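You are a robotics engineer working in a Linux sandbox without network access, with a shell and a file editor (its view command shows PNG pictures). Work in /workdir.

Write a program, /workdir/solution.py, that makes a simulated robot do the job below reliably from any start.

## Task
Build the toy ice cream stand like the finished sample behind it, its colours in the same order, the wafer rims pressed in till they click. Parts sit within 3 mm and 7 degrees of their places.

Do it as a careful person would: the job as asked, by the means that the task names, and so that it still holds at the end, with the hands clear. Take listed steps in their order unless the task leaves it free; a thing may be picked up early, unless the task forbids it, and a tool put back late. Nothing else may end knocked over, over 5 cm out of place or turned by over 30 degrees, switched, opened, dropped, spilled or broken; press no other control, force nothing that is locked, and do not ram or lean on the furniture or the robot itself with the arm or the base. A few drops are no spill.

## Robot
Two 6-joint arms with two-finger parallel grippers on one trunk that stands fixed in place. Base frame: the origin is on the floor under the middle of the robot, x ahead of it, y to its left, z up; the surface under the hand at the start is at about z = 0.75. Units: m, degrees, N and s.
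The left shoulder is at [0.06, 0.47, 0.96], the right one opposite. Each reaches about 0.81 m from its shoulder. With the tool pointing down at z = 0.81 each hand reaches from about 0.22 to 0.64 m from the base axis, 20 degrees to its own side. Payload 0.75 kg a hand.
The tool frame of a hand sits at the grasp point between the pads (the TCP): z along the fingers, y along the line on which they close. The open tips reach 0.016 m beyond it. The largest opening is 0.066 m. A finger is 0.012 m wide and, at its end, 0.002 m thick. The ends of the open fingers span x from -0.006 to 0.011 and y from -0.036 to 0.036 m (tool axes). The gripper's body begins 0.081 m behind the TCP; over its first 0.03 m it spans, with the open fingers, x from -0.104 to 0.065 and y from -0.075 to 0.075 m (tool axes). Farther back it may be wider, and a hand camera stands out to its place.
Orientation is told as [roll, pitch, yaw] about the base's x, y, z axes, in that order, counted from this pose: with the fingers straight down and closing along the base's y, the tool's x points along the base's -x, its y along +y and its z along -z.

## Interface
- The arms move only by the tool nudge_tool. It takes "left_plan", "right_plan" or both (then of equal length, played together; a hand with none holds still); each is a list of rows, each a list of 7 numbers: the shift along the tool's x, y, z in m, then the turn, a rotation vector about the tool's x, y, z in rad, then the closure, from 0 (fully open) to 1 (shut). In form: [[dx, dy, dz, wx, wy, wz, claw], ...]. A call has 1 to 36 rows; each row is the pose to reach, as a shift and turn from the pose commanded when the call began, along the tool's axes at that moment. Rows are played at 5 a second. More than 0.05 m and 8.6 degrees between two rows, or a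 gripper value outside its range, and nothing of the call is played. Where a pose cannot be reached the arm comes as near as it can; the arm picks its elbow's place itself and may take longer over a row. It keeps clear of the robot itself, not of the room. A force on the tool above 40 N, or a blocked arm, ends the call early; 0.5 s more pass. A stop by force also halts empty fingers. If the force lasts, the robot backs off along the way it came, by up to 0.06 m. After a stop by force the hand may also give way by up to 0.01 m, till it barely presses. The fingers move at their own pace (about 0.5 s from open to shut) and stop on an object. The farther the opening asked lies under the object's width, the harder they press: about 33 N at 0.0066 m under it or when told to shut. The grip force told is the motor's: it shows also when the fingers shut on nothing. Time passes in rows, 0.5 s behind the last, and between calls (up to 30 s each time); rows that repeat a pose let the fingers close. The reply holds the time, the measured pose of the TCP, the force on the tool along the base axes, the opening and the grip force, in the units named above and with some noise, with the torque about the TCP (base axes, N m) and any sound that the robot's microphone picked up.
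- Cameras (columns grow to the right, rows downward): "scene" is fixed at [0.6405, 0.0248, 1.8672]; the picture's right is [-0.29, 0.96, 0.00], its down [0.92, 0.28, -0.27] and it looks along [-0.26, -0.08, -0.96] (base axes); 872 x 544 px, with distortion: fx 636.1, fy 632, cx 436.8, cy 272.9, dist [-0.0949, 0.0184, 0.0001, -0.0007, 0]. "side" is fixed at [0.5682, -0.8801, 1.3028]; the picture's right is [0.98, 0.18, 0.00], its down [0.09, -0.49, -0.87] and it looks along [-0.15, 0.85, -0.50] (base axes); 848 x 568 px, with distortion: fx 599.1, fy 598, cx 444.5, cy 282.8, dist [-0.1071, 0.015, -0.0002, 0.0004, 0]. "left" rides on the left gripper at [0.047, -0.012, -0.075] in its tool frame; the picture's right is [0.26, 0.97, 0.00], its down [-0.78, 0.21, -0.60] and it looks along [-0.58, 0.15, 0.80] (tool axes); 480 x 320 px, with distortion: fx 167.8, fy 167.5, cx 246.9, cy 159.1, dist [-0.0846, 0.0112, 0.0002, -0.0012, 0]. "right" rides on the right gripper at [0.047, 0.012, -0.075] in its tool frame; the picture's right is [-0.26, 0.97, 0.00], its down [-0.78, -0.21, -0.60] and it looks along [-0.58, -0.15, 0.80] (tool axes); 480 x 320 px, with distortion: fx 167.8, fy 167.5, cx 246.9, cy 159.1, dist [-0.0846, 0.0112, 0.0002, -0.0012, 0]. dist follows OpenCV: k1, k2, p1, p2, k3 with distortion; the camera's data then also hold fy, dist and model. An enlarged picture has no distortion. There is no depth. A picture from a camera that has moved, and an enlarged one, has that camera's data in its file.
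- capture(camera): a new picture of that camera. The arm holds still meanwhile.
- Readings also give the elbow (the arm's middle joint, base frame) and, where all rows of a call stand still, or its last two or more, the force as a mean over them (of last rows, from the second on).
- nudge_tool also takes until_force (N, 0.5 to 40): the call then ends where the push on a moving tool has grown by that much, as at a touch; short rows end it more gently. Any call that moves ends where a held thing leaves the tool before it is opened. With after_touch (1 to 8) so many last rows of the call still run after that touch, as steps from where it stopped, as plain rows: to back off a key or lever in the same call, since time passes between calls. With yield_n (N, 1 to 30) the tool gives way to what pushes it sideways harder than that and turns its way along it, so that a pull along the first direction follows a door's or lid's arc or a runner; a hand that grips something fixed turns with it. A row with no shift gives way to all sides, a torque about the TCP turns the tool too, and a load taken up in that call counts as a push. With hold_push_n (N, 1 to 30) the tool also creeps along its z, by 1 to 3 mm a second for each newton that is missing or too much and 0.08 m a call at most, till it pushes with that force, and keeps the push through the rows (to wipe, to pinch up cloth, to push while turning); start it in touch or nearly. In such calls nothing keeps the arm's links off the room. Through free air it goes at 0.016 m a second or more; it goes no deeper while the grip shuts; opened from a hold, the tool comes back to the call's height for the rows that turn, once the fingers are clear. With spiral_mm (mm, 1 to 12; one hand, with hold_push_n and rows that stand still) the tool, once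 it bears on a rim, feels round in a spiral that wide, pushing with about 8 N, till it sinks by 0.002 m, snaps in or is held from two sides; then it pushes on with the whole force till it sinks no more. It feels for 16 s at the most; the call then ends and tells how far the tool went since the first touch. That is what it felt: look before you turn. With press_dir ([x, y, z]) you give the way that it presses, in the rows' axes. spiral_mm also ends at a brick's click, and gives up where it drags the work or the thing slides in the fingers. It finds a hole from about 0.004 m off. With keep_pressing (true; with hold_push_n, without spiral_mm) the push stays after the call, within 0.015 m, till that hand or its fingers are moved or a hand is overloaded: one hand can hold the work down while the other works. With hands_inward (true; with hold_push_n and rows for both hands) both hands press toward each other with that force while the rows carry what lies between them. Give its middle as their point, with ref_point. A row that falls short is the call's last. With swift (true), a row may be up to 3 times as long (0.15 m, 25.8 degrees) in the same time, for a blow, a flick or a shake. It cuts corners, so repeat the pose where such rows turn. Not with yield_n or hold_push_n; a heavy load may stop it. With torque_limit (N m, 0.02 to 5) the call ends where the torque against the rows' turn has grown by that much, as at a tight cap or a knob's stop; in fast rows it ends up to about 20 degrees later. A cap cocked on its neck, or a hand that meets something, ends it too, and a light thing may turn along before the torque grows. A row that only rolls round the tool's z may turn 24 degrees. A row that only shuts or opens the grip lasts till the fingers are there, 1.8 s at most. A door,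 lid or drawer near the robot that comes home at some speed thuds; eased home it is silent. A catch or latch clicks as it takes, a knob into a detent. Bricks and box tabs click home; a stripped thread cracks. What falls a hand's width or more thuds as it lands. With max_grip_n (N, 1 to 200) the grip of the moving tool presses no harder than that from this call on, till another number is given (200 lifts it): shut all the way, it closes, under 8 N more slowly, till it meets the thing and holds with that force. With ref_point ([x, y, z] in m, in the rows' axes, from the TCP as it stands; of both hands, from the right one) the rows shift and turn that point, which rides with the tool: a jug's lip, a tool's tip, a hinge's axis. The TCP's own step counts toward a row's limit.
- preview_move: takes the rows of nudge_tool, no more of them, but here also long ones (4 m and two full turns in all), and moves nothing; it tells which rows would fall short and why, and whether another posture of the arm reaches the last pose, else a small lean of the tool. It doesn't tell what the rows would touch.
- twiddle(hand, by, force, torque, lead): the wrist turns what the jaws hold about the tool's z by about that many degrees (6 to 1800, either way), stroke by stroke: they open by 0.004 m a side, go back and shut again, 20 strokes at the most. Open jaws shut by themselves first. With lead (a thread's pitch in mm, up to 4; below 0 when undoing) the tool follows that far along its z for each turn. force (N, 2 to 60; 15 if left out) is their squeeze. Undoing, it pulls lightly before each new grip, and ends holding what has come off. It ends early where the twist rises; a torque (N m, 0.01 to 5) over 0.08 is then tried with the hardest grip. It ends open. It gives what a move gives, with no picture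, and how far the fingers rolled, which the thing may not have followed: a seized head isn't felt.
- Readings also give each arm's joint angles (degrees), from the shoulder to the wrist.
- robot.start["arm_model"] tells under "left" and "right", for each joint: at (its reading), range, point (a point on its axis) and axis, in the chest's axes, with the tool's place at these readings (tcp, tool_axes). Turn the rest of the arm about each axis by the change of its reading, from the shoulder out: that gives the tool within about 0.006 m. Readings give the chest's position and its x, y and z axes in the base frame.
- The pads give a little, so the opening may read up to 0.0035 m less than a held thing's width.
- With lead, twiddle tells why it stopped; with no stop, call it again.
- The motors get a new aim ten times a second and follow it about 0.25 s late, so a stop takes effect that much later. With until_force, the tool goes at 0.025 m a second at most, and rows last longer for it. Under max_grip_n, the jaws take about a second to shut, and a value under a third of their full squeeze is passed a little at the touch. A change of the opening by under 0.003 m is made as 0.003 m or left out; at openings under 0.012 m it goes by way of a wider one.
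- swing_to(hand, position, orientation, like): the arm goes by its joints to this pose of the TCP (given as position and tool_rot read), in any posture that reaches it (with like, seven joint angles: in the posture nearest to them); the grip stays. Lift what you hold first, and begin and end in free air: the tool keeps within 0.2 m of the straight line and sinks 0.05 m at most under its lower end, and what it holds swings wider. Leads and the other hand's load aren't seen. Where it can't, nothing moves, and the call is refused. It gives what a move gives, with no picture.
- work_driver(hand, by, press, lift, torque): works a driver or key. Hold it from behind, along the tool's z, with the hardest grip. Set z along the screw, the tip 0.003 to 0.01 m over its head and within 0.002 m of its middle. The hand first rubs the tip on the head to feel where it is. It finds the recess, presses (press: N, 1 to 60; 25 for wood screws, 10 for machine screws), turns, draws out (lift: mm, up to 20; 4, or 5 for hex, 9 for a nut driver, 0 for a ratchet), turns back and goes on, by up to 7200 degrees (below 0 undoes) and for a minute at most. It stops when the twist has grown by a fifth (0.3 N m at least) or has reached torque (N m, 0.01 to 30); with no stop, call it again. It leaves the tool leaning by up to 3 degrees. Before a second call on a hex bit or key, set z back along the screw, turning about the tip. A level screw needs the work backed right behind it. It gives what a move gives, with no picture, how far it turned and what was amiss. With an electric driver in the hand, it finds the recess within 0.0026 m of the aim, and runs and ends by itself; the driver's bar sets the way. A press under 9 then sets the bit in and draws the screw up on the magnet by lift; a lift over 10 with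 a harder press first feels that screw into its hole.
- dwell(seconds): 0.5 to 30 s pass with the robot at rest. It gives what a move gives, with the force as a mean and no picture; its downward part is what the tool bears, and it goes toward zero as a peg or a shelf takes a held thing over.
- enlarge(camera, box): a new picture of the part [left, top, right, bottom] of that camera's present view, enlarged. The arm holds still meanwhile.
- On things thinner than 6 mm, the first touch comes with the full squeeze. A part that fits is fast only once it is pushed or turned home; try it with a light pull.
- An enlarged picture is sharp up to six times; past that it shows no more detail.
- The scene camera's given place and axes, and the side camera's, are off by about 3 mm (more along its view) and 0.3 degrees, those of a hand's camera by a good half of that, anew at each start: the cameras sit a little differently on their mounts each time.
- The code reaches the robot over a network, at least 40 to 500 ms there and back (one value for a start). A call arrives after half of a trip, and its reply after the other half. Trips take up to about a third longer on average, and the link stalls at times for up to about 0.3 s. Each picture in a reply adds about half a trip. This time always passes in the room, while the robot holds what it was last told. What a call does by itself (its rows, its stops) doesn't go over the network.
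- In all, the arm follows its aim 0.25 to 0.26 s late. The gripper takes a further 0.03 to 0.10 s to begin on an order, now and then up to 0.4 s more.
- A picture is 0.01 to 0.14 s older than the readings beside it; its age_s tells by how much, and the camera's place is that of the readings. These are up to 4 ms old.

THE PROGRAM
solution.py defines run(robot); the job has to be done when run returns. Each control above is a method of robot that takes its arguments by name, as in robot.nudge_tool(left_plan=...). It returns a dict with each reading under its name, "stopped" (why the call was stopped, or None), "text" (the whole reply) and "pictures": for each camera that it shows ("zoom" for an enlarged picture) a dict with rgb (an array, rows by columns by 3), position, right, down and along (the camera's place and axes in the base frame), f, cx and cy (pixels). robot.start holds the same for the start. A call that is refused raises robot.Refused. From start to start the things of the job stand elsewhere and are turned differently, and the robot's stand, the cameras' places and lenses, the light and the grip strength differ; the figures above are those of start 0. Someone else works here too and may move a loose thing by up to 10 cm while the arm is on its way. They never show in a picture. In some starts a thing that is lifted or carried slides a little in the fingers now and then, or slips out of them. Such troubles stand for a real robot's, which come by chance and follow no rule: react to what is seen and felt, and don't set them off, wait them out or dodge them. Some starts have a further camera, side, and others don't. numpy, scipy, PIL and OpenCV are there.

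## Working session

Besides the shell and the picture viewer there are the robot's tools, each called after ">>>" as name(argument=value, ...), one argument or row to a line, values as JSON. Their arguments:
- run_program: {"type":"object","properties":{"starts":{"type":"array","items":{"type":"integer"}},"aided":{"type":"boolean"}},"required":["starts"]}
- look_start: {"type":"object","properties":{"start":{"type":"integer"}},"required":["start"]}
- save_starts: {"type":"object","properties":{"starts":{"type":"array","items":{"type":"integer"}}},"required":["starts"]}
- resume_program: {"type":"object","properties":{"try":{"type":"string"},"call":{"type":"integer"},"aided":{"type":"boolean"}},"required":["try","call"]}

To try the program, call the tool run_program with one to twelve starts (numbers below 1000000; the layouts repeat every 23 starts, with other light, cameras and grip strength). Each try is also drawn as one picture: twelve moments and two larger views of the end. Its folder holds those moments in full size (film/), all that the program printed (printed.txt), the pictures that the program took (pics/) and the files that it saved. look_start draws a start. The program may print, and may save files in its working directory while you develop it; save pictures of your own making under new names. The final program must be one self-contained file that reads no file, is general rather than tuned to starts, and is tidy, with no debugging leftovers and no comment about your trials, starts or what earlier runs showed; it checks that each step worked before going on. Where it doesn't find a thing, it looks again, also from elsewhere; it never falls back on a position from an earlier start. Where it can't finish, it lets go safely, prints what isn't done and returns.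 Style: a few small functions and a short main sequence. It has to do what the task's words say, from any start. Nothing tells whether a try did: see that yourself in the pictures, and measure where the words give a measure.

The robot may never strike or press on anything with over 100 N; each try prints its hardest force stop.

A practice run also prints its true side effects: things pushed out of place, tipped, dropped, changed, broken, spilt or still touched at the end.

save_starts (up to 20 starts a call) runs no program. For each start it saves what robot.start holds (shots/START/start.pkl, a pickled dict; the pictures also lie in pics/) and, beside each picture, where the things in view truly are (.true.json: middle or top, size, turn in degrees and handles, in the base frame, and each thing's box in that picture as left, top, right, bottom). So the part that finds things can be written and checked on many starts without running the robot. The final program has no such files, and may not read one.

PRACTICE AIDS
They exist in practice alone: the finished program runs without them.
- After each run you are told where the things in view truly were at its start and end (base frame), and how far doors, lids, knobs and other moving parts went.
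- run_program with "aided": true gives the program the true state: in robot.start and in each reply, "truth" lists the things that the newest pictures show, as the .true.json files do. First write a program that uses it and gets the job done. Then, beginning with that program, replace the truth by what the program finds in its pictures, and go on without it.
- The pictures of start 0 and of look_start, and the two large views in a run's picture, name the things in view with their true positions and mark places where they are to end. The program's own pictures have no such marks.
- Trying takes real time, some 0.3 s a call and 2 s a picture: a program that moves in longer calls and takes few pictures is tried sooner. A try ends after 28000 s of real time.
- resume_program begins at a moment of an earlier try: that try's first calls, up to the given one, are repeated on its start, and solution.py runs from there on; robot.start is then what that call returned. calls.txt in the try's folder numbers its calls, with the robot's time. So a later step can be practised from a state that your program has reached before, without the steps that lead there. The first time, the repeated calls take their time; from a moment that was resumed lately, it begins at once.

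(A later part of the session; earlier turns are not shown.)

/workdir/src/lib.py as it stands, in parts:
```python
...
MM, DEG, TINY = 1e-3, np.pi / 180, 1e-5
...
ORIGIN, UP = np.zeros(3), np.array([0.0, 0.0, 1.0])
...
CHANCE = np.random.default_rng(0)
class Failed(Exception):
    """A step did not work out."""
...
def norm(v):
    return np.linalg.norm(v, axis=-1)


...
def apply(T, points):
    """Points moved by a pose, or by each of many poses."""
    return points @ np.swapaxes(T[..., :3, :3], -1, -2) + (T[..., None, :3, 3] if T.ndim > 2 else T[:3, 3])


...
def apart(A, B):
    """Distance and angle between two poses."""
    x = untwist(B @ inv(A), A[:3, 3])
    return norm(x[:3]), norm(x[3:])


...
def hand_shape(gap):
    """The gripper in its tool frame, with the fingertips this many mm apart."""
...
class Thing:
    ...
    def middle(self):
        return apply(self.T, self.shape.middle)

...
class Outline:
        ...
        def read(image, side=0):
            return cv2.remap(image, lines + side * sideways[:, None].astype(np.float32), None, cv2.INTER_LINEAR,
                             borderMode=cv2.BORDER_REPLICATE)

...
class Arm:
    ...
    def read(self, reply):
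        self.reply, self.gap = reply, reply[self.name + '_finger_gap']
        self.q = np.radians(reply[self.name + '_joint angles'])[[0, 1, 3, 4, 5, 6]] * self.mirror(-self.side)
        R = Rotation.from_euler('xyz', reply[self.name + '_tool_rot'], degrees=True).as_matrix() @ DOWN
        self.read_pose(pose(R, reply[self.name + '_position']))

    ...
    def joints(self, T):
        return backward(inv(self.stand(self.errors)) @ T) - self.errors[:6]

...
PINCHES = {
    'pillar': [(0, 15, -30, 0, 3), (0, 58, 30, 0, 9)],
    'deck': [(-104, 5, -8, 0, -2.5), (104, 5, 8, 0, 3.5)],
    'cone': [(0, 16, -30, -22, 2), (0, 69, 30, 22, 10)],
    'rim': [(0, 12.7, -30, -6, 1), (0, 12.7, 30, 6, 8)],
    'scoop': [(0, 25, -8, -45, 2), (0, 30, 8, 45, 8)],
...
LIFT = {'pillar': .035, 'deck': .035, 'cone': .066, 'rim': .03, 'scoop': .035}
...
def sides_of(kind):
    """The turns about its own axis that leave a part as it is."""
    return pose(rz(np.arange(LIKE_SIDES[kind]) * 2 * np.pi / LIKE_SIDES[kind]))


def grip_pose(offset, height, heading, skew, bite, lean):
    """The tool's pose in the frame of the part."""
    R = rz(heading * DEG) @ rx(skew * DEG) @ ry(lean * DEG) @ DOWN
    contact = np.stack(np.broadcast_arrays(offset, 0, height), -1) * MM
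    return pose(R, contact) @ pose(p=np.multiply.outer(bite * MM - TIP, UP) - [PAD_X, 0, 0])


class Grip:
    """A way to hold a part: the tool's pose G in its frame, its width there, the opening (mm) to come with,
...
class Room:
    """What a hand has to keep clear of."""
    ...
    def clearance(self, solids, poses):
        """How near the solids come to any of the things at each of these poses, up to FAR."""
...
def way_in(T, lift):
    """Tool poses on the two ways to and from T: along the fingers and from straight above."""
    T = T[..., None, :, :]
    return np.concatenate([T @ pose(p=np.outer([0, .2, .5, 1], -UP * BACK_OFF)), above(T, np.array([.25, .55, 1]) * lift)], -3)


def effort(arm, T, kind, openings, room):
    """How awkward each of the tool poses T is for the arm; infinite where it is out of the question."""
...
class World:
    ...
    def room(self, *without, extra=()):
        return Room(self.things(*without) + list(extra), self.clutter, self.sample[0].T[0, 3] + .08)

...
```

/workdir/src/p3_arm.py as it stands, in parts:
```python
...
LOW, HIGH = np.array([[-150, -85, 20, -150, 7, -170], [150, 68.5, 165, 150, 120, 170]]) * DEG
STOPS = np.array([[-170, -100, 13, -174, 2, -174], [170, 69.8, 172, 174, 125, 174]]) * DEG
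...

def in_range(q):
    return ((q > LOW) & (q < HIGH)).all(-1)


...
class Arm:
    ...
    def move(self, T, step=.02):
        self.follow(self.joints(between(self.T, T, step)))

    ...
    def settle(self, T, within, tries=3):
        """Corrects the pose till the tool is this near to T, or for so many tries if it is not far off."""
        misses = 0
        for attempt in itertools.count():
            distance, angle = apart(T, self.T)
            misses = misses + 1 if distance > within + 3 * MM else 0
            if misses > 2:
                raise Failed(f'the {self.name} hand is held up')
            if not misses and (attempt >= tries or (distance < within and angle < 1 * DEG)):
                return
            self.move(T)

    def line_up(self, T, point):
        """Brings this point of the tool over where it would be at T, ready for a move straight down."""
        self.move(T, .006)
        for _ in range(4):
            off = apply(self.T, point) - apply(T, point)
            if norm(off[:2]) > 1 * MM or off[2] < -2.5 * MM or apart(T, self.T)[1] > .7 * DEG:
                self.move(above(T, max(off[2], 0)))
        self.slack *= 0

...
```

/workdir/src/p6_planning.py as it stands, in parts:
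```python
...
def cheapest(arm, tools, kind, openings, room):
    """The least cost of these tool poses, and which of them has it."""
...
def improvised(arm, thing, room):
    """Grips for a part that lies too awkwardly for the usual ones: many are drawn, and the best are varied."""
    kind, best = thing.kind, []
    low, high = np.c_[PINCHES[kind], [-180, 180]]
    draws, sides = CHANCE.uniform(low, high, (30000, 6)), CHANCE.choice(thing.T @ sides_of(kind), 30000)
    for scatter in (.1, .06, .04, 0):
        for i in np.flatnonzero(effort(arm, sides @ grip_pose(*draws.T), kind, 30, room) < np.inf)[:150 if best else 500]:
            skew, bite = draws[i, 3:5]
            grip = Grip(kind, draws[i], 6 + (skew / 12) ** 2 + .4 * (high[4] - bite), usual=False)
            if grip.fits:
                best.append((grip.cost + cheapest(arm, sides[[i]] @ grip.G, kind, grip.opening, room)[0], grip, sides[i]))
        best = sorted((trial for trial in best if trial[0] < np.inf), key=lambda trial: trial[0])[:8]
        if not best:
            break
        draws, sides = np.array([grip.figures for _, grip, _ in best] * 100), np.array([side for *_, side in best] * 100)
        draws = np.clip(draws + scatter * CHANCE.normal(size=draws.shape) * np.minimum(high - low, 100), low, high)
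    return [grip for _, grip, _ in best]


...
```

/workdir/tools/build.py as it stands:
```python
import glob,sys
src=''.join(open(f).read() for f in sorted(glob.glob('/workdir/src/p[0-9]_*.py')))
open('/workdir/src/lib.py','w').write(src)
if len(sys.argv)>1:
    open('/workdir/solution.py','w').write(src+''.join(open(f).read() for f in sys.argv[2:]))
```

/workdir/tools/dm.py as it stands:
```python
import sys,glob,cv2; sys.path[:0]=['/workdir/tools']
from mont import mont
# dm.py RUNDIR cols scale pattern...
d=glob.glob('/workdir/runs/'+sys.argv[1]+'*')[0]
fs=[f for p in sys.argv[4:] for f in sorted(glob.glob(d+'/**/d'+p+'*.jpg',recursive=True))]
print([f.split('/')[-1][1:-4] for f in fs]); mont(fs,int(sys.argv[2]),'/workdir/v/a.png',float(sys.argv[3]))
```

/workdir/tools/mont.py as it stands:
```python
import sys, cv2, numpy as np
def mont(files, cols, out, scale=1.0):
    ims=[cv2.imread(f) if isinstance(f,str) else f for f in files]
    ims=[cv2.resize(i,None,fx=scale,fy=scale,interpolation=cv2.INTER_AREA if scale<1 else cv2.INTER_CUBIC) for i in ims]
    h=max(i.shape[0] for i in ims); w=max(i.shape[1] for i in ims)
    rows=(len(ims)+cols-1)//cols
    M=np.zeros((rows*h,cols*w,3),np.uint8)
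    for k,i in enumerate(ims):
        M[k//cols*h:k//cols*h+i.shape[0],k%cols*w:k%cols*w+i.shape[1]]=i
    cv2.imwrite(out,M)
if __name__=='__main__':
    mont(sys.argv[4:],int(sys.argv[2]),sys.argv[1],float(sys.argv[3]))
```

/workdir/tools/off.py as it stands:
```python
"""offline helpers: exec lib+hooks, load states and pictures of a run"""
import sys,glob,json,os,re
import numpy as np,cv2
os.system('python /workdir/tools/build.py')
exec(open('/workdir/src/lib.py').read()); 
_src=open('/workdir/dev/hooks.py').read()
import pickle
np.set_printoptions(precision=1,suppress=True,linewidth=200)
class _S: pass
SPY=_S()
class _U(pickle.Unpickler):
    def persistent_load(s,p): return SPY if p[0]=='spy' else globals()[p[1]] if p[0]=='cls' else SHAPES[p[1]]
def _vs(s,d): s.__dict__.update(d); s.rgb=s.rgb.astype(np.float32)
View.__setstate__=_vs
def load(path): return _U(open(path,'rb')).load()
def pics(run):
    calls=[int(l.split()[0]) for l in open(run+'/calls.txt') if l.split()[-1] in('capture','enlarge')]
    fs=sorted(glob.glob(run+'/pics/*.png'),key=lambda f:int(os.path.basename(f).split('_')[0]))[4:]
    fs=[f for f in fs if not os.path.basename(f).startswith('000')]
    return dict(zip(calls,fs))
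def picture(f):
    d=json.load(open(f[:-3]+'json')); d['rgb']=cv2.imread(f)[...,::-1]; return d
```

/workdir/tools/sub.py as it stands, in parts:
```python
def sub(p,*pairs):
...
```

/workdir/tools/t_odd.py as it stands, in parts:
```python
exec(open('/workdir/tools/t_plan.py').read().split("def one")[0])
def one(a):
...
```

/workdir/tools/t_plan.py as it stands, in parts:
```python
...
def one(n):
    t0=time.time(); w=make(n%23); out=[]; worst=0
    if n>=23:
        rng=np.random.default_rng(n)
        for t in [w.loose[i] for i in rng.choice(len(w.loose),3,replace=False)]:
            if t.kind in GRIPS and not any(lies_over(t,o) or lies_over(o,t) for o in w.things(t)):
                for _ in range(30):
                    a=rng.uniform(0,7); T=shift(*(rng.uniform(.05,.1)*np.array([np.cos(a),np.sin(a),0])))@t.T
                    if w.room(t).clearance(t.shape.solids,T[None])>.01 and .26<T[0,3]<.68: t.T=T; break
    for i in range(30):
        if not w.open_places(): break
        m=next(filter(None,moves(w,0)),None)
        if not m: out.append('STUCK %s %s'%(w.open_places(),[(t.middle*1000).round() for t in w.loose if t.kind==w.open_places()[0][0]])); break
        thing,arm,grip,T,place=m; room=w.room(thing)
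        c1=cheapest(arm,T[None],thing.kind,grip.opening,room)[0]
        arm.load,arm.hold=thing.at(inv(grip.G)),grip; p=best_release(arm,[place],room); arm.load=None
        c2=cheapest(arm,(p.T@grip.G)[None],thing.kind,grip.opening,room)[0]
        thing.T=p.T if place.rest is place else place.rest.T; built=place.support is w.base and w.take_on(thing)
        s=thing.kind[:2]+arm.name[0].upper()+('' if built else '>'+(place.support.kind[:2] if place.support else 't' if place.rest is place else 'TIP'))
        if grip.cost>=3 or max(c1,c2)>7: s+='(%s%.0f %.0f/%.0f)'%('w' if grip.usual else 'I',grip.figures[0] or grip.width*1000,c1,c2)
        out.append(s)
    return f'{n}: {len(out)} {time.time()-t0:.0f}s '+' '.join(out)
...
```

```bash
cd /workdir && grep -A10 "^#105" runs/055_start79/log.txt | cut -c1-420; ls runs/055_start79/*.jpg | head -20 | tr '\n' ' ';  python tools/dm.py 055_start79 2 1 0065 0105 0111 0113 0123
```

```text
#105 t=207 cpu=73 PICK cone brown [636.   47.4 761.3] tilt 72 left IMPROV [   0.    64.7  -14.   -19.3    3.  -117.3] w 45.1 tool 51 q [-39.3  68.1  43.8  14.1  17.8  -7. ]
   #111 refit cone [0.  0.1 0.3][-0.1  0.2 -0.1] share 0.98   ERR[-0.2  0.2 -0.4] -0.3 -
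   #113 refit cone [-0.  0.  0.][-0.1  0.2 -0. ] share 0.95   ERR[-0.2  0.2 -0.3] -0.3 -
      HELD [1.2 2.3 1.6][ 0.1 -0.1  0.3] [ 1.4  1.3 -1.7][ 0.2 -0.   0.2] [ 0.2  2.2 -5. ][0.4 0.4 0.2] [-0.7  1.6 -5.5][0.2 0.4 0.1] [-0.9  1.2 -5.3][-0.1  0.5  0.1] q [-39.   68.5  43.8  11.8  18.   -5.2] want [-39.1  68.1  43.6  12.5  18.1  -5.6] F [ 5.  -4.5 -3.4]
Trying again: the left hand is held up
   #123 survey new: [] missing []
      TRUE base [0.508, -0.051, 0.758] -90.0 pi(-107,0,44;0,0)
#123 t=241 cpu=78 PICK pillar red [ 365.1 -395.5  790. ] tilt 0 right usual [ 0 48  0  0  9  0] w 23.8 tool 0 q [ 11.1  11.8 130.    4.1  35.4 103.2]
   #127 refit pillar [-0.2  0.2 -0. ][-0.  -0.   0.9] share 1.00   ERR[-0.7 -0.1  0. ] 0.0 0.7
   #129 refit pillar [-0.  0. -0.][-0. -0.  0.] share 1.00   ERR[-0.7 -0.1  0. ] 0.0 0.7
   #132 shut (7,) 23.5
runs/055_start79/d0065_survey.jpg runs/055_start79/d0072_refit_pillar.jpg runs/055_start79/d0074_refit_pillar.jpg runs/055_start79/d0080_hand_pillar.jpg runs/055_start79/d0086_hand_pillar.jpg runs/055_start79/d0086_refit_base.jpg runs/055_start79/d0096_hand_pillar.jpg runs/055_start79/d0096_refit_base.jpg runs/055_start79/d0103_refit_base.jpg runs/055_start79/d0103_refit_pillar.jpg runs/055_start79/d0105_survey.jpg runs/055_start79/d0111_refit_cone.jpg runs/055_start79/d0113_refit_cone.jpg runs/055_start79/d0123_survey.jpg runs/055_start79/d0127_refit_pillar.jpg runs/055_start79/d0129_refit_pillar.jpg runs/055_start79/d0135_hand_pillar.jpg runs/055_start79/d0138_hand_pillar.jpg runs/055_start79/d0138_refit_base.jpg runs/055_start79/d0145_hand_pillar.jpg ['0065_survey', '0105_survey', '0111_refit_cone', '0113_refit_cone', '0123_survey']
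```

View /workdir/v/a.png

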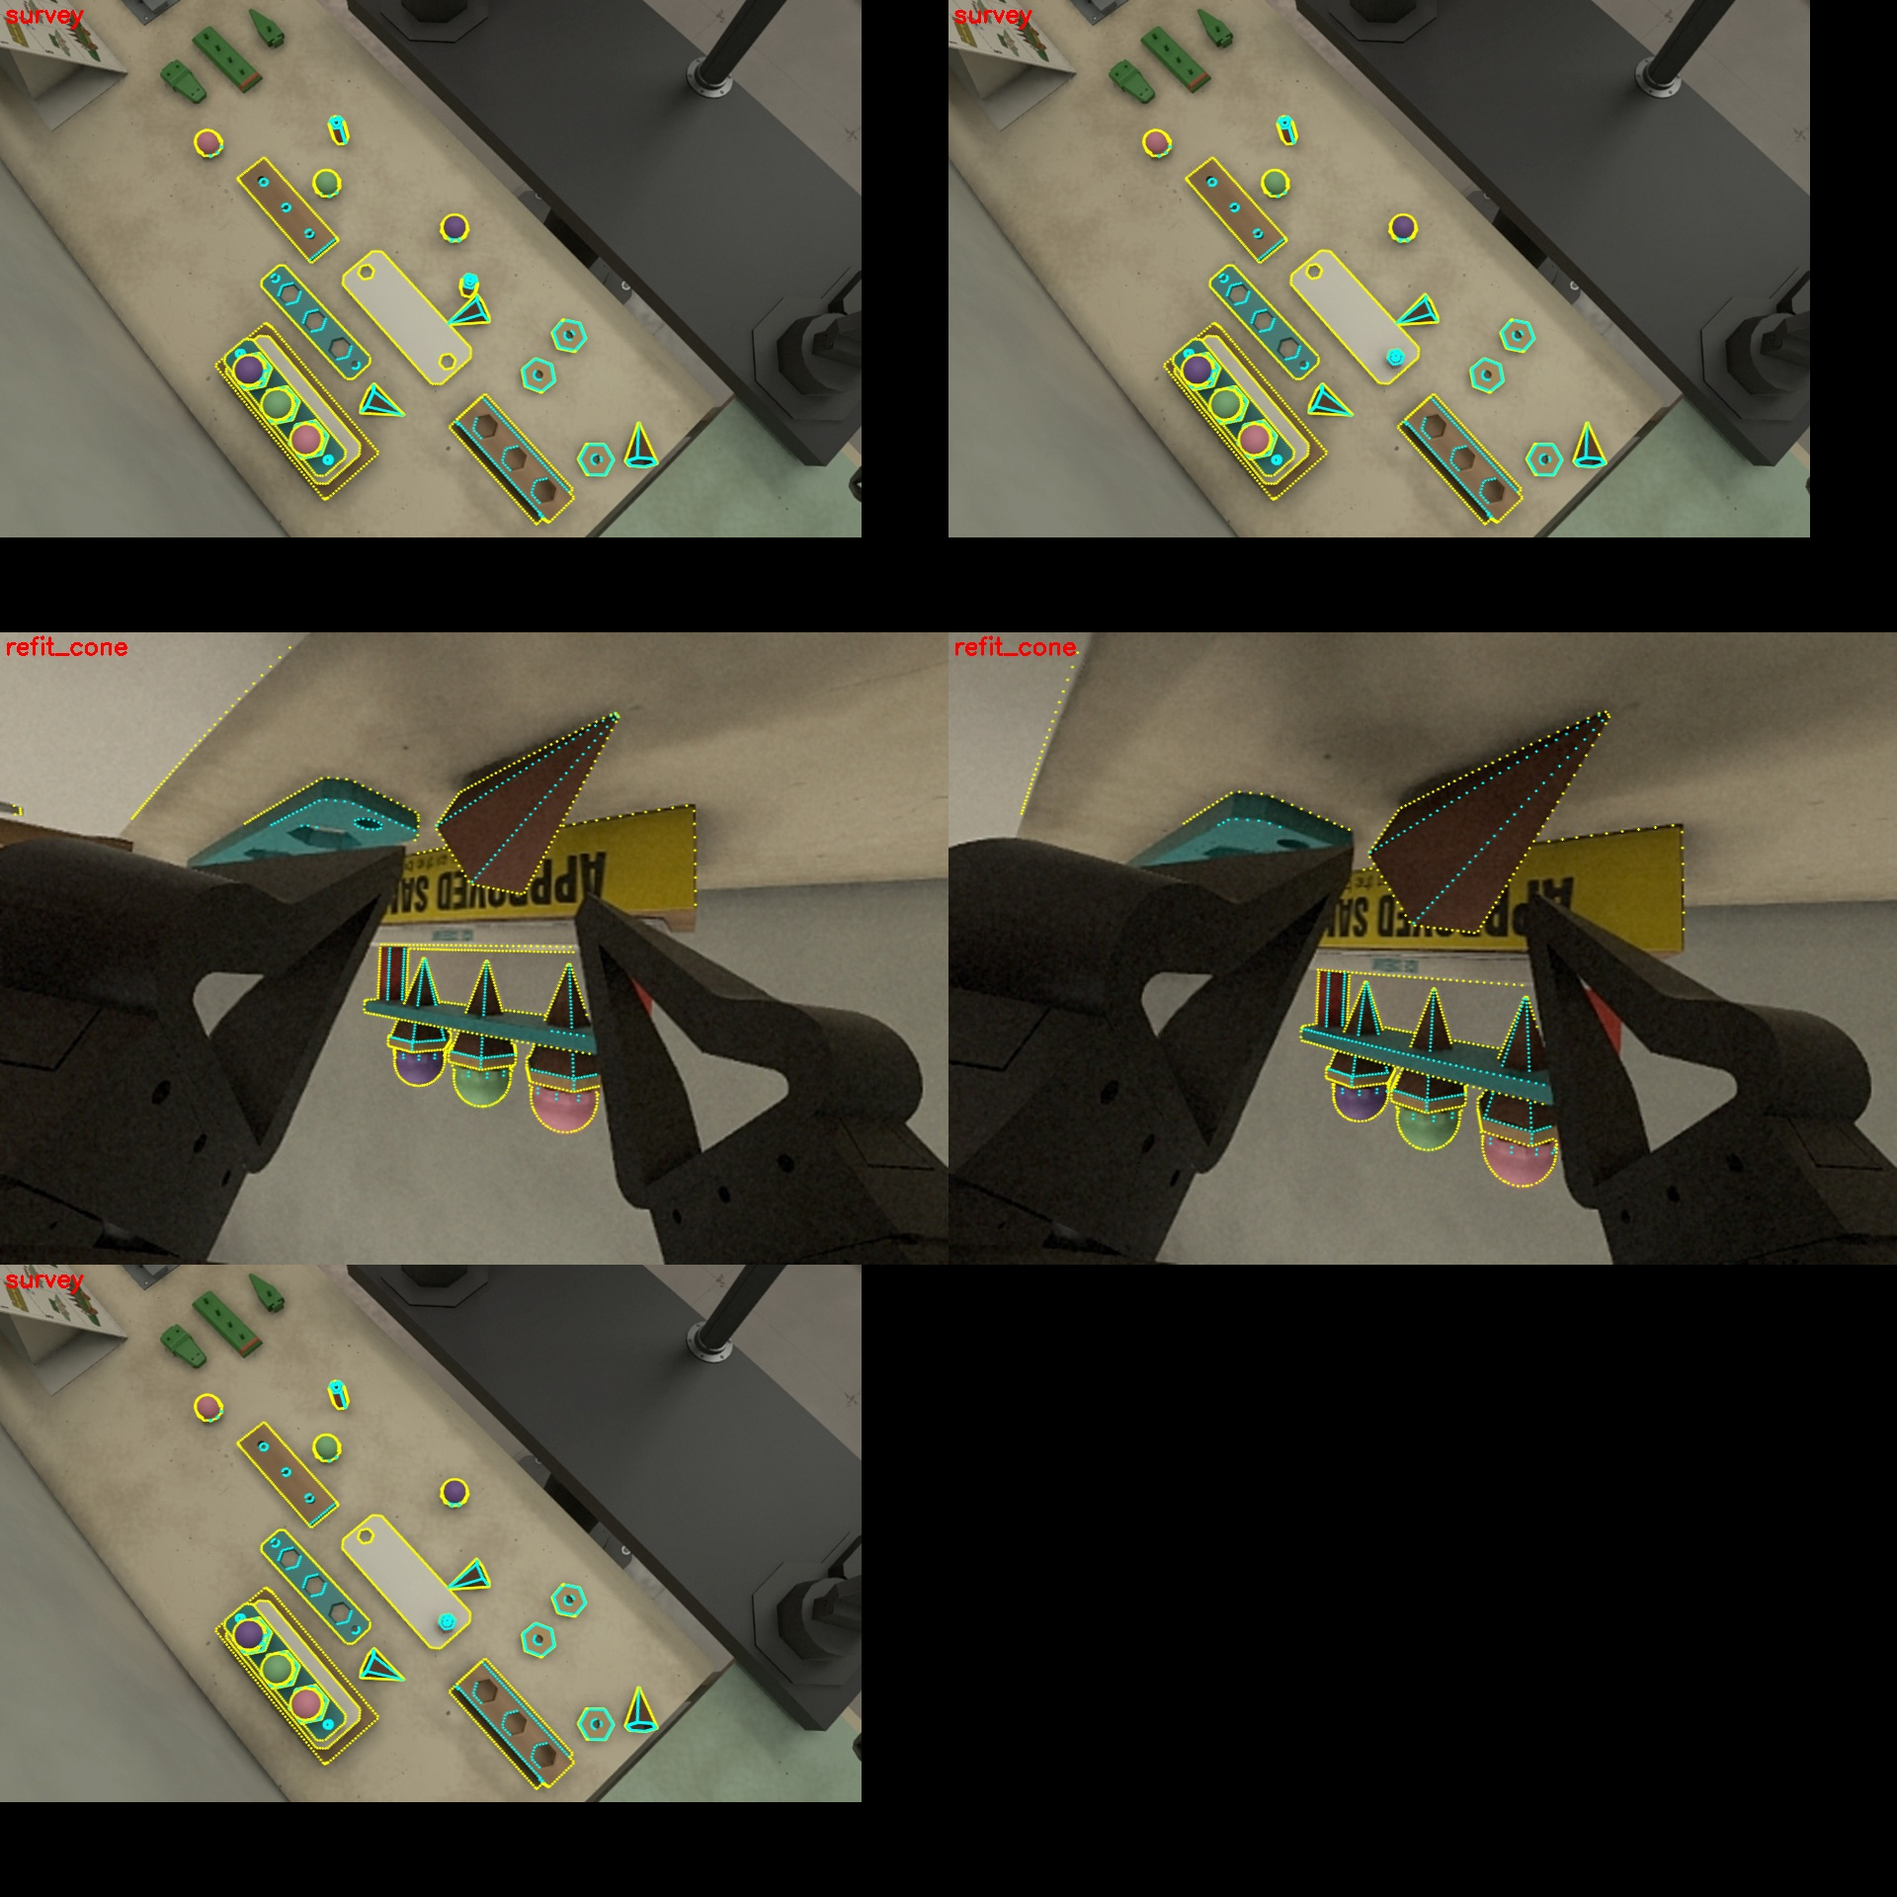

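```bash
cd /workdir && export OMP_NUM_THREADS=1 OPENBLAS_NUM_THREADS=1 && cat > /tmp/t3.py <<'E'
exec(open('/workdir/tools/off.py').read())
import time
w,*_=load('/workdir/runs/055_start79/pick0065.pkl')
thing=[t for t in w.loose if t.kind=='cone' and t.middle[0]>.6][0]; room=w.room(thing); kind='cone'
print('tip',thing.T[:3,3]*1000,'mouth',apply(thing.T,.0695*UP)*1000)
for arm in w.arms:
    print(arm.name,arm.errors[:6]/DEG,arm.errors[6:9]*1000)
    low, high = np.c_[PINCHES[kind], [-180, 180]]; low[1]=10
    F=[];t0=time.time()
    for k in range(10):
        draws, sides = CHANCE.uniform(low, high, (30000, 6)), CHANCE.choice(thing.T @ sides_of(kind), 30000)
        T=sides @ grip_pose(*draws.T); e=effort(arm,T,kind,30,room)
        F+=[(draws[i],sides[i],e[i]) for i in np.flatnonzero(e<np.inf)]
    print(len(F),'of 300000 pass effort',time.time()-t0)
    out=[];nf=0;ne=0
    for d,s,e in F[:3000]:
        g=Grip(kind,d,0,False)
        if not g.fits: nf+=1; continue
        T=s@g.G; e=effort(arm,T[None],kind,g.opening,room)[0]
        if e==np.inf: ne+=1; continue
        fr=[Room([t]).clearance(hand_shape(g.opening),way_in(T,LIFT[kind])).min() for t in room.things if norm(t.middle-thing.middle)<.3]
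        k=int(np.argmin(fr)); out.append((min(fr),[t for t in room.things if norm(t.middle-thing.middle)<.3][k].kind,e,d,g.width,np.arccos(-T[2,2])/DEG,arm.joints(T)/DEG))
    print('nofit',nf,'effort',ne,'left',len(out),time.time()-t0)
    for o in sorted(out,key=lambda o:-o[0])[:15]: print('%.1f %s e %.1f'%(o[0]*1000,o[1],o[2]),o[3],'w %.0f lean %.0f'%(o[4]*1000,o[5]),o[6])
E
python /tmp/t3.py
```

```text
tip [622.5  77.6 750.4] mouth [649.5  17.3 772.3]
left [ 0.1 -0.5  0.1 -1.1 -0.2  3.7] [ 0.8  7.2 -0.1]
107 of 300000 pass effort 0.7198333740234375
nofit 25 effort 34 left 48 1.539376974105835
0.2 base e 5.0 [   0.    56.2   -9.5  -14.5    2.9 -115.7] w 43 lean 51 [-39.7  66.4  48.2  23.8  15.9 -10.6]
-0.1 rack e 5.9 [   0.    60.1  -13.3   -9.7    4.8 -115.7] w 49 lean 49 [-37.8  68.4  42.5  -0.1  20.6  16.3]
-0.4 rack e 6.0 [   0.    63.9  -21.2  -19.6    2.7 -119.2] w 50 lean 50 [-36.9  68.3  42.6  -9.6  20.   13.5]
-0.6 rack e 4.7 [   0.    52.3  -14.4  -17.8    5.4 -114.9] w 47 lean 48 [-38.6  67.1  45.5   9.6  19.5  -1.1]
-1.7 rack e 4.6 [   0.    53.8  -16.1  -14.1    4.7 -115. ] w 46 lean 47 [-37.5  67.5  43.8  -1.3  21.7  12.6]
-2.3 rack e 4.0 [   0.    53.5  -22.   -21.1    2.3 -116.7] w 50 lean 47 [-36.9  67.   44.3  -7.7  22.3  10.1]
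-2.7 base e 5.5 [   0.    57.2  -13.3  -19.8    5.2 -114.9] w 49 lean 49 [-39.4  68.1  43.6  16.   20.4  -9. ]
-3.0 rack e 4.2 [   0.    49.4  -21.5  -18.1    4.2 -114. ] w 47 lean 44 [-36.5  68.1  41.3  -8.1  26.9  13.5]
-3.5 rack e 5.4 [   0.    52.   -22.2  -21.7    8.4 -117.7] w 51 lean 48 [-36.9  68.2  43.4  -8.   21.2   9.7]
-4.1 rack e 4.1 [   0.    54.   -16.6   -6.1    2.7 -116.1] w 43 lean 47 [-36.   67.2  44.1 -14.9  22.7  33.2]
-5.1 base e 6.1 [   0.    64.9   -3.7  -15.2    2.4 -117.4] w 45 lean 56 [-41.4  67.7  48.   53.8  14.8 -38.9]
-5.7 rack e 3.4 [   0.    44.9  -17.4  -15.6    3.4 -114.7] w 41 lean 47 [-37.   65.5  48.   -3.5  20.2  13. ]
-7.9 rack e 3.6 [   0.    46.5  -27.5  -14.2    2.1 -117.2] w 42 lean 46 [-33.6  67.7  42.6 -27.3  28.7  33.8]
-8.1 rack e 4.2 [   0.    49.3  -18.    -0.1    4.3 -117. ] w 41 lean 47 [-34.2  67.9  43.1 -25.7  25.8  48.9]
-8.1 rack e 3.9 [   0.    46.1  -19.3  -17.1    6.4 -116.1] w 43 lean 47 [-36.7  66.5  46.8  -7.9  20.1  15.2]
right [ 1.  -0.2  0.3 -3.7  2.5  1.1] [8.  7.7 0.4]
0 of 300000 pass effort 0.7062394618988037
nofit 0 effort 0 left 0 0.7063324451446533
```

```bash
cd /workdir && export OMP_NUM_THREADS=1 OPENBLAS_NUM_THREADS=1 && grep -B6 -A4 "lies otherwise" runs/055_start83/log.txt | cut -c1-200; python - <<'E'
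import sys; sys.path.insert(0,'tools')
from sub import sub
sub('src/p6_planning.py',
(("    kind, best = thing.kind, []\n    low, high","    return [grip for _, grip, _ in best]\n"),
'''    def reachable(draws, sides):
        return itertools.compress(zip(draws, sides), effort(arm, sides @ grip_pose(*draws.T), kind, 30, room) < np.inf)

    kind, best = thing.kind, []
    low, high = np.c_[PINCHES[kind], [-180, 180]]
    batches = ((CHANCE.uniform(low, high, (30000, 6)), CHANCE.choice(thing.T @ sides_of(kind), 30000)) for _ in range(20))
    trials = itertools.chain.from_iterable(itertools.starmap(reachable, batches))
    for scatter in (.1, .06, .04, .02, 0):
        for figures, side in itertools.islice(trials, 150 if best else 500):
            skew, bite = figures[3:5]
            grip = Grip(kind, figures, 6 + (skew / 12) ** 2 + .4 * (high[4] - bite), usual=False)
            if grip.fits:
                best.append((grip.cost + cheapest(arm, side[None] @ grip.G, kind, grip.opening, room)[0], grip, side))
        best = sorted((trial for trial in best if trial[0] < np.inf), key=lambda trial: trial[0])[:8]
        if not best:
            break
        draws, sides = np.array([grip.figures for _, grip, _ in best] * 200), np.array([side for *_, side in best] * 200)
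        trials = reachable(np.clip(draws + scatter * CHANCE.normal(size=draws.shape) * np.minimum(high - low, 100), low, high), sides)
'''))
E
cat tools/sub.py; sed -n '/^def improvised/,/^def route/p' src/p6_planning.py
```

```text
      TRUE base [0.513, 0.022, 0.758] -96.0
#65 t=112 cpu=70 PICK cone brown [550.4 178.1 771. ] tilt 86 left usual [ 0 45 30  0  7 90] w 41.6 tool 4 q [-33.5  56.3  52.9   7.8  68.5  85.5]
      settle [ 4.7 -0.3  5.5][-0.6 -0.6  0. ] [ 0.8  2.3 -2.1][0.1 0.3 0. ] [-0.6  2.5 -2.4][0.3 0.7 0.1] [ 0.7  1.2 -3.6][-0.   0.2 -0. ]
   #73 refit cone [ 0.4 -0.7 -3.8][-0.1 -0.4  0. ] share 0.74   ERR[ 0.7 -0.6 -3.8] -0.3 - !!
   #75 refit cone [ 0.4 -0.5  5.1][ 2.7  5.1 -0.1] share 0.98 FAR  ERR[ 1.4 -1.2  1.3] -0.1 -
      propped cone 3 edges 0.60 ERR[ 1.4 -1.2  1.3] -0.1 - -> 0.71 ERR[ 0.7 -0.7 -3.9] -0.5 - !! cpu 0.7
Trying again: the cone lies otherwise than it seemed
   #79 survey new: [] missing []
      TRUE base [0.513, 0.022, 0.758] -96.0
#79 t=185 cpu=77 PICK cone brown [550.8 177.3 767.2] tilt 85 left usual [  0  45  30   0   7 100] w 41.6 tool 15 q [-37.3  58.3  50.8  18.6  70.7  78.1]
   #84 refit cone [-0.   0.3  0.9][-0.5 -0.1 -0.1] share 0.76   ERR[ 0.7 -0.5 -3.2] -0.1 - !!
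--
      above deck True 0.98
   #207 survey new: [] missing []
      TRUE base [0.511, 0.024, 0.758] -96.0 de(1,0,73;0,0) pi(-108,-0,44;0,0) pi(109,0,44;1,0)
#207 t=375 cpu=101 PICK cone brown [634.6 274.2 760.8] tilt 71 left usual [  0  25  30   0   5 -60] w 27.5 tool 11 q [-23.7  66.9  34.5  14.4  74.4 101.5]
   #213 refit cone [-0.1 -3.3 -2.6][ 3.8  4.8 -1.3] share 0.62 FAR  ERR[ 0.1 -3.6 -3.8] -0.7 - !!
      propped cone 2 edges 0.38 ERR[ 0.1 -3.6 -3.8] -0.7 - !! -> 0.62 ERR[-0.6  0.3  1.8] -1.1 - cpu 0.5
Trying again: the cone lies otherwise than it seemed
   #217 survey new: [] missing []
      TRUE base [0.511, 0.024, 0.758] -96.0 de(1,0,73;0,0) pi(-108,-0,44;0,0) pi(109,0,44;1,0)
#217 t=406 cpu=113 PICK cone brown [634.1 274.5 763.7] tilt 71 left usual [  0  25  30   0   5 -50] w 29.2 tool 21 q [-27.1  65.5  39.   25.1  71.8  95. ]
   #223 refit cone [ 0.3 -0.3 -2.3][-0.3 -0.5  0.2] share 0.35   ERR[-0.3 -0.  -0.5] -1.0 -
def sub(p,*pairs):
    p='/workdir/'+p; s=open(p).read()
    for a,b in pairs:
        if isinstance(a,tuple):
            i=s.index(a[0]); j=s.index(a[1],i) if a[1] else len(s); s=s[:i]+b+s[j:]
        else:
            assert a in s,(p,a); s=s.replace(a,b)
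    open(p,'w').write(s)
def improvised(arm, thing, room):
    """Grips for a part that lies too awkwardly for the usual ones: many are drawn, and the best are varied."""
    def reachable(draws, sides):
        return itertools.compress(zip(draws, sides), effort(arm, sides @ grip_pose(*draws.T), kind, 30, room) < np.inf)

    kind, best = thing.kind, []
    low, high = np.c_[PINCHES[kind], [-180, 180]]
    batches = ((CHANCE.uniform(low, high, (30000, 6)), CHANCE.choice(thing.T @ sides_of(kind), 30000)) for _ in range(20))
    trials = itertools.chain.from_iterable(itertools.starmap(reachable, batches))
    for scatter in (.1, .06, .04, .02, 0):
        for figures, side in itertools.islice(trials, 150 if best else 500):
            skew, bite = figures[3:5]
            grip = Grip(kind, figures, 6 + (skew / 12) ** 2 + .4 * (high[4] - bite), usual=False)
            if grip.fits:
                best.append((grip.cost + cheapest(arm, side[None] @ grip.G, kind, grip.opening, room)[0], grip, side))
        best = sorted((trial for trial in best if trial[0] < np.inf), key=lambda trial: trial[0])[:8]
        if not best:
            break
        draws, sides = np.array([grip.figures for _, grip, _ in best] * 200), np.array([side for *_, side in best] * 200)
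        trials = reachable(np.clip(draws + scatter * CHANCE.normal(size=draws.shape) * np.minimum(high - low, 100), low, high), sides)
    return [grip for _, grip, _ in best]


def route(arms, thing, goals, stations, room, doubt, direct=True, more_grips=()):
```

```bash
cd /workdir && python tools/dm.py 055_start83 3 0.65 0073 0075 0084 0213 0223 0225; sed -n '/^#217/,/^#2[4-9]/p' runs/055_start83/log.txt | cut -c1-170 | head -20
```

```text
['0073_refit_cone', '0075_refit_cone', '0084_refit_cone', '0213_refit_cone', '0223_refit_cone']
#217 t=406 cpu=113 PICK cone brown [634.1 274.5 763.7] tilt 71 left usual [  0  25  30   0   5 -50] w 29.2 tool 21 q [-27.1  65.5  39.   25.1  71.8  95. ]
   #223 refit cone [ 0.3 -0.3 -2.3][-0.3 -0.5  0.2] share 0.35   ERR[-0.3 -0.  -0.5] -1.0 -
      propped cone 2 edges 0.61 ERR[-0.3 -0.  -0.5] -1.0 - cpu 0.6
      settle [-6.  -9.7 31.9][0.3 0.3 0. ] [1.  3.  0.7][ 0.1 -0.3  0.2] [0.7 2.6 0.5][0.  0.1 0.3]
   #226 refit cone [ 1.2 -1.4  0.5][ 0.9 -2.2  0.8] share 1.00 FAR  ERR[ 0.9 -1.8 -1.1] 1.0 -
      propped cone 3 edges 0.57 ERR[ 0.9 -1.8 -1.1] 1.0 - cpu 0.7
   #228 shut (7,) 27.7
   #229 shut (15,) 27.2
   #231 in_hand gap 27.0/29.2 [ 0.8  0.5 -0.5][ 1.1 -1.  -0.1] share 1.00  ERR[ 1.4 -2.  -0.8] 1.0 - !!
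#231 PUT None [290.  187.5 750.8]
   #236 in_hand gap 27.0/29.2 [-0.  -0.1 -0.2][-0.  -0.4 -0.1] share 1.00  ERR[ 1.5  1.  -0.4] 0.3 -
   #236 lower q [-62.4  30.8  92.5  15.2  74.5  24.5] tool 23
      #237 at [-0.3  0.4 20.3][-0.1 -0.1 -0. ] F [ 0.7 -1.2  1.5]
      #238 at [-0.2  1.3 -2.2][ 0.2 -0.   0.3] F [-0.6  2.8  2.5]
   #239 in_hand gap 27.0/29.2 [ 0.  -0.  -0.1][-0.   0.1  0. ] share 1.00  ERR[1.  0.6 0.1] -0.1 -
   sits_at True [-0.8  0.1 -2.6][0.2 0.  0.3]
   #245 refit cone [-1.2  0.1  0.5][-0.3 -1.   0.5] share 0.96   ERR[-0.   0.8  1.8] -0.4 -
   #247 survey new: [] missing []
      TRUE base [0.511, 0.024, 0.758] -96.0 de(1,0,73;0,0) pi(-108,-0,44;0,0) pi(109,0,44;1,0)
#247 t=461 cpu=123 PICK cone brown [364.7 366.1 762. ] tilt 72 left usual [  0  25  30   0   5 -70] w 25.7 tool 2 q [-20.7  20.3 126.9   3.6  33.1  40.1]
```

View /workdir/v/a.png

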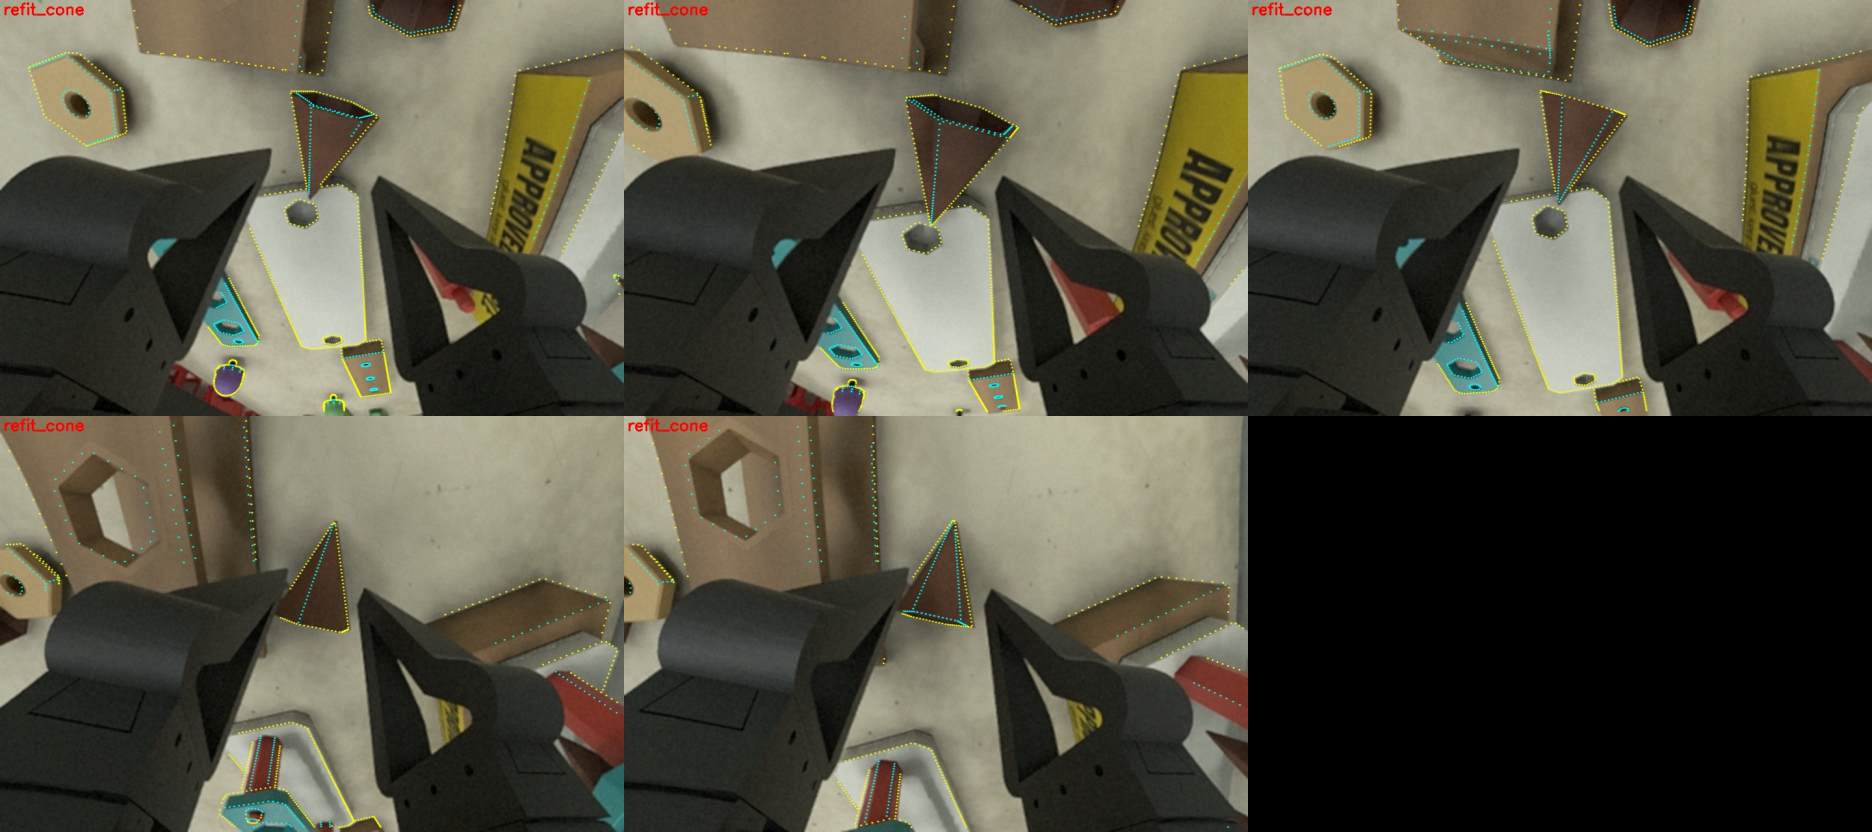

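```bash
cd /workdir && export OMP_NUM_THREADS=1 OPENBLAS_NUM_THREADS=1 && python - <<'E'
import sys; sys.path.insert(0,'tools')
from sub import sub
sub('src/p3_arm.py',
(("        misses = 0\n        for attempt","    def line_up"),
'''        if not in_range(self.joints(T), *STOPS):
            raise Failed(f'the {self.name} hand cannot get there')
        missed = 0
        for attempt in itertools.count():
            distance, angle = apart(T, self.T)
            near = distance < within + 3 * MM
            if near and (attempt >= tries or (distance < within and angle < 1 * DEG)):
                return
            missed = 0 if near or not attempt else missed + distance
            if missed > 30 * MM:
                raise Failed(f'the {self.name} hand is held up')
            self.move(T)

'''),
("""def in_range(q):
    return ((q > LOW) & (q < HIGH)).all(-1)""","""def in_range(q, low=LOW, high=HIGH):
    return ((q > low) & (q < high)).all(-1)"""))
E
cat > /tmp/t4.py <<'E'
exec(open('/workdir/tools/off.py').read())
E=[];seen=set()
for d in sorted(glob.glob('/workdir/runs/0[2-9]*')):
    n=d.split('start')[-1]; fs=sorted(glob.glob(d+'/pick*.pkl'))
    if n in seen or not fs: continue
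    try: w,*_=load(fs[0])
    except Exception: continue
    seen.add(n); E.append([a.errors for a in w.arms])
E=np.array(E); np.save('/workdir/v/armerrors.npy',E); print(E.shape)
np.set_printoptions(precision=2)
print('sd joints',E[...,:6].reshape(-1,6).std(0)/DEG,'mean',E[...,:6].reshape(-1,6).mean(0)/DEG)
print('sd stand',E[...,6:9].reshape(-1,3).std(0)*1000,'mean',E[...,6:9].reshape(-1,3).mean(0)*1000,'min',E[...,6:9].reshape(-1,3).min(0)*1000,'max',E[...,6:9].reshape(-1,3).max(0)*1000)
print('shoulder',np.sort(E[...,1].ravel())[[0,1,2,-3,-2,-1]]/DEG)
E
python /tmp/t4.py
```

```text
(52, 2, 18)
sd joints [0.74 0.27 0.34 2.48 1.38 1.96] mean [ 0.21 -0.02 -0.01 -0.71  0.05  0.1 ]
sd stand [5.37 3.99 1.29] mean [0.91 0.07 0.51] min [-11.02  -9.16  -6.93] max [16.27 12.25  4.02]
shoulder [-0.81 -0.78 -0.5   0.62  0.67  0.67]
```

```bash
cd /workdir && export OMP_NUM_THREADS=1 OPENBLAS_NUM_THREADS=1 && python - <<'E'
import sys; sys.path.insert(0,'tools')
from sub import sub
sub('tools/t_plan.py',("    if n>=23:\n","""    if 2300<=n<4600:
        rng=np.random.default_rng(n); E=np.load('/workdir/v/armerrors.npy').reshape(-1,18)
        for a in w.arms:
            a.errors=a.errors.copy(); a.errors[1:6]=E[rng.integers(len(E)),1:6]*1.2; a.errors[6:9]+=rng.normal(size=3)*[.002,.002,.001]
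    elif n>=23:
"""))
E
timeout 575 python tools/t_plan.py 2310 2333 2356 2379 2402 2425 2303 2326 2349 2372 2318 2341 2364 2387 2>&1 | cut -c1-200
```

```text
2310: 13 38s coL>t(I39 7/3) piL piR deR(w68 2/1) coR coL coR riL riR riL scR scR scR
2333: 13 38s coL>t(I41 6/3) piL piR deR(w68 2/1) coR coL coL riL riR riL scR scR scR
2356: 13 42s coL>t(I37 7/2) piL piR deR(w34 4/1) coR coL coR riL riR riL scR scR scR
2379: 13 41s coL>t(I40 6/2) piL piR deR(w34 5/1) coL coR coL riL riR riL scR scR scR
2402: 13 43s coL>t(I41 9/3) piL piR deR(w34 4/1) coL coR coL riL riR riL scR scR scR
2425: 13 34s coL>t(I36 7/2) piL piR deR(w34 5/1) coR coL coR riL riR riL scR scR scR
2303: 13 36s piR piL deL coL>t(I27 2/1) coL(w54 13/5) coL coR riL riL riL scR scR scR
2326: 13 36s piR piL deL coL>t(I26 2/1) coL(w54 13/4) coL coL riL riL riL scR scR scR
2349: 13 36s piR piL deL coL>t(I27 3/1) coL(w54 13/4) coL coR riL riL riL scR scR scR
2372: 13 34s piR piL deL coL>t(I25 2/1) coL(w54 13/5) coL coR riL riL riL scR scR scR
2318: 16 79s scL>t(I45 7/3) piL piR deL coL>t(w26 5/1) coL>t coL coL coR riL riL riL scR>t scR scL scL
2341: 16 81s scL>t(I46 7/3) piL piR deL coL>t(w26 5/1) coL>t coR coL coR riL riL riL scR>t scR scL scL
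2364: 16 71s scL>t(I46 8/3) piL piR deL coL>t(w26 5/1) coL>t coR coL coL riL riL riL scR>t scR scL scL
2387: 16 69s scL>t(I46 6/2) piL piR deL coL>t(w26 5/1) coL>t coL coL coR riL riL riL scR>t scR scL scL
```

```bash
cd /workdir && export OMP_NUM_THREADS=1 OPENBLAS_NUM_THREADS=1 && python tools/t_plan.py $(for k in 0 1 2 4 5 6 7 8 9 11 12 13 14 15 16 17 19 20 21 22; do echo $((2300+k)) $((2323+k)); done) 2>&1 | cut -c1-200
```

```text
Still running in the background as job /tmp/bash_jobs.1000/ecd59e3aaa0e (pid 21027).
```

```bash
cat /tmp/bash_jobs.1000/ecd59e3aaa0e/stdout /tmp/bash_jobs.1000/ecd59e3aaa0e/stderr | sed -E 's/ (pi|de|co|ri|sc)[LR]( |$)/ /g; s/ (pi|de|co|ri|sc)[LR]( |$)/ /g; s/ (pi|de|co|ri|sc)[LR]( |$)/ /g; s/ (pi|de|co|ri|sc)[LR]( |$)/ /g'; cd /workdir; python tools/build.py x dev/hooks.py
```

```text
2300: 14 77s coL>t(I50 4/1) coL>t(w26 1/1) coL(w54 9/4) 
2323: 14 78s coL>t(I49 4/1) coL>t(w26 1/1) coL(w54 9/4) 
2301: 15 63s scL>t piR>t coL>t scR(w48 11/5) 
2324: 15 48s scL>t piR>t coL>t scR(w48 10/5) 
2302: 14 62s coL>t(I51 2/1) riL>t 
2325: 14 63s coL>t(I51 2/1) coL(w54 1/8) riL>t 
2304: 16 42s coL>t piR>t coL>t(I51 2/1) coL>t 
2327: 16 42s coL>t piR>t coL>t(I51 2/1) coL>t 
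2305: 14 33s piR(w27 6/3) piR>t coL>t scR(w49 3/11) 
2328: 14 48s piR>t(I27 7/4) coL>t scR(w49 3/11) 
2306: 13 29s coL>t 
2329: 13 26s coL>t 
2307: 16 75s coL>t coL>TIP(I26 2/2) coL>t(w42 4/2) scR>t 
2330: 16 70s coL>t coL>TIP(I26 2/3) coL>t(w42 5/2) scR>t 
2308: 15 31s coL>t scR>t scR>t 
2331: 15 34s coL>t scR>t scR>t 
2309: 12 33s coL(w54 1/10) coL(w48 4/7) scR(w49 5/11) 
2332: 12 28s coL(w54 1/10) scR(w49 5/11) 
2311: 15 44s coL>TIP(I52 3/2) piR>t coL>t(I47 3/1) 
2334: 15 47s coL>TIP(I53 4/2) piR>t coL>t(I47 3/1) riL(w51 3/7) 
2312: 16 59s scL>t coL>t(I50 2/1) coL>t coL>t(I49 2/1) 
2335: 16 59s scL>t coL>t(I51 2/1) coL>t coL>t(I50 2/1) 
2313: 15 42s coR>t piR>t coL>t 
2336: 15 41s coR>t piR>t coL>t 
2314: 15 36s coL>t(w42 1/1) coL>t(w27 5/1) coL>t(w26 1/1) 
2337: 15 37s coL>t(w42 1/1) coL>t(w27 3/1) coL>t(w26 1/1) 
2315: 14 48s coL>t(I33 2/1) coL>ra 
2338: 14 51s piL(w24 9/4) coL>t(I33 2/1) coL>ra 
2316: 13 42s coL>t(I47 3/3) coL(w54 2/9) 
2339: 13 38s coL>t(I48 2/1) coL(w54 2/9) 
2317: 14 25s coR>t coL>t(w26 2/1) 
2340: 14 26s coR>t coL>t(w26 2/1) 
2319: 13 26s coR>t(I49 2/1) 
2342: 13 29s coR>t(I50 2/1) 
2320: 15 35s coL>t deR(w-68 2/2) scR>t scR>t 
2343: 15 35s coL>t deR(w-68 2/2) scR>t scR>t 
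2321: 13 45s coR>t 
2344: 13 47s coR>t 
2322: 12 31s coL(w54 3/7) 
2345: 12 33s coL(w54 1/10) 
```

```bash
cd /workdir && grep -c -E "PUT (rack|board)" runs/*/log.txt | grep -v ":0"
```

```text
(no output)
```

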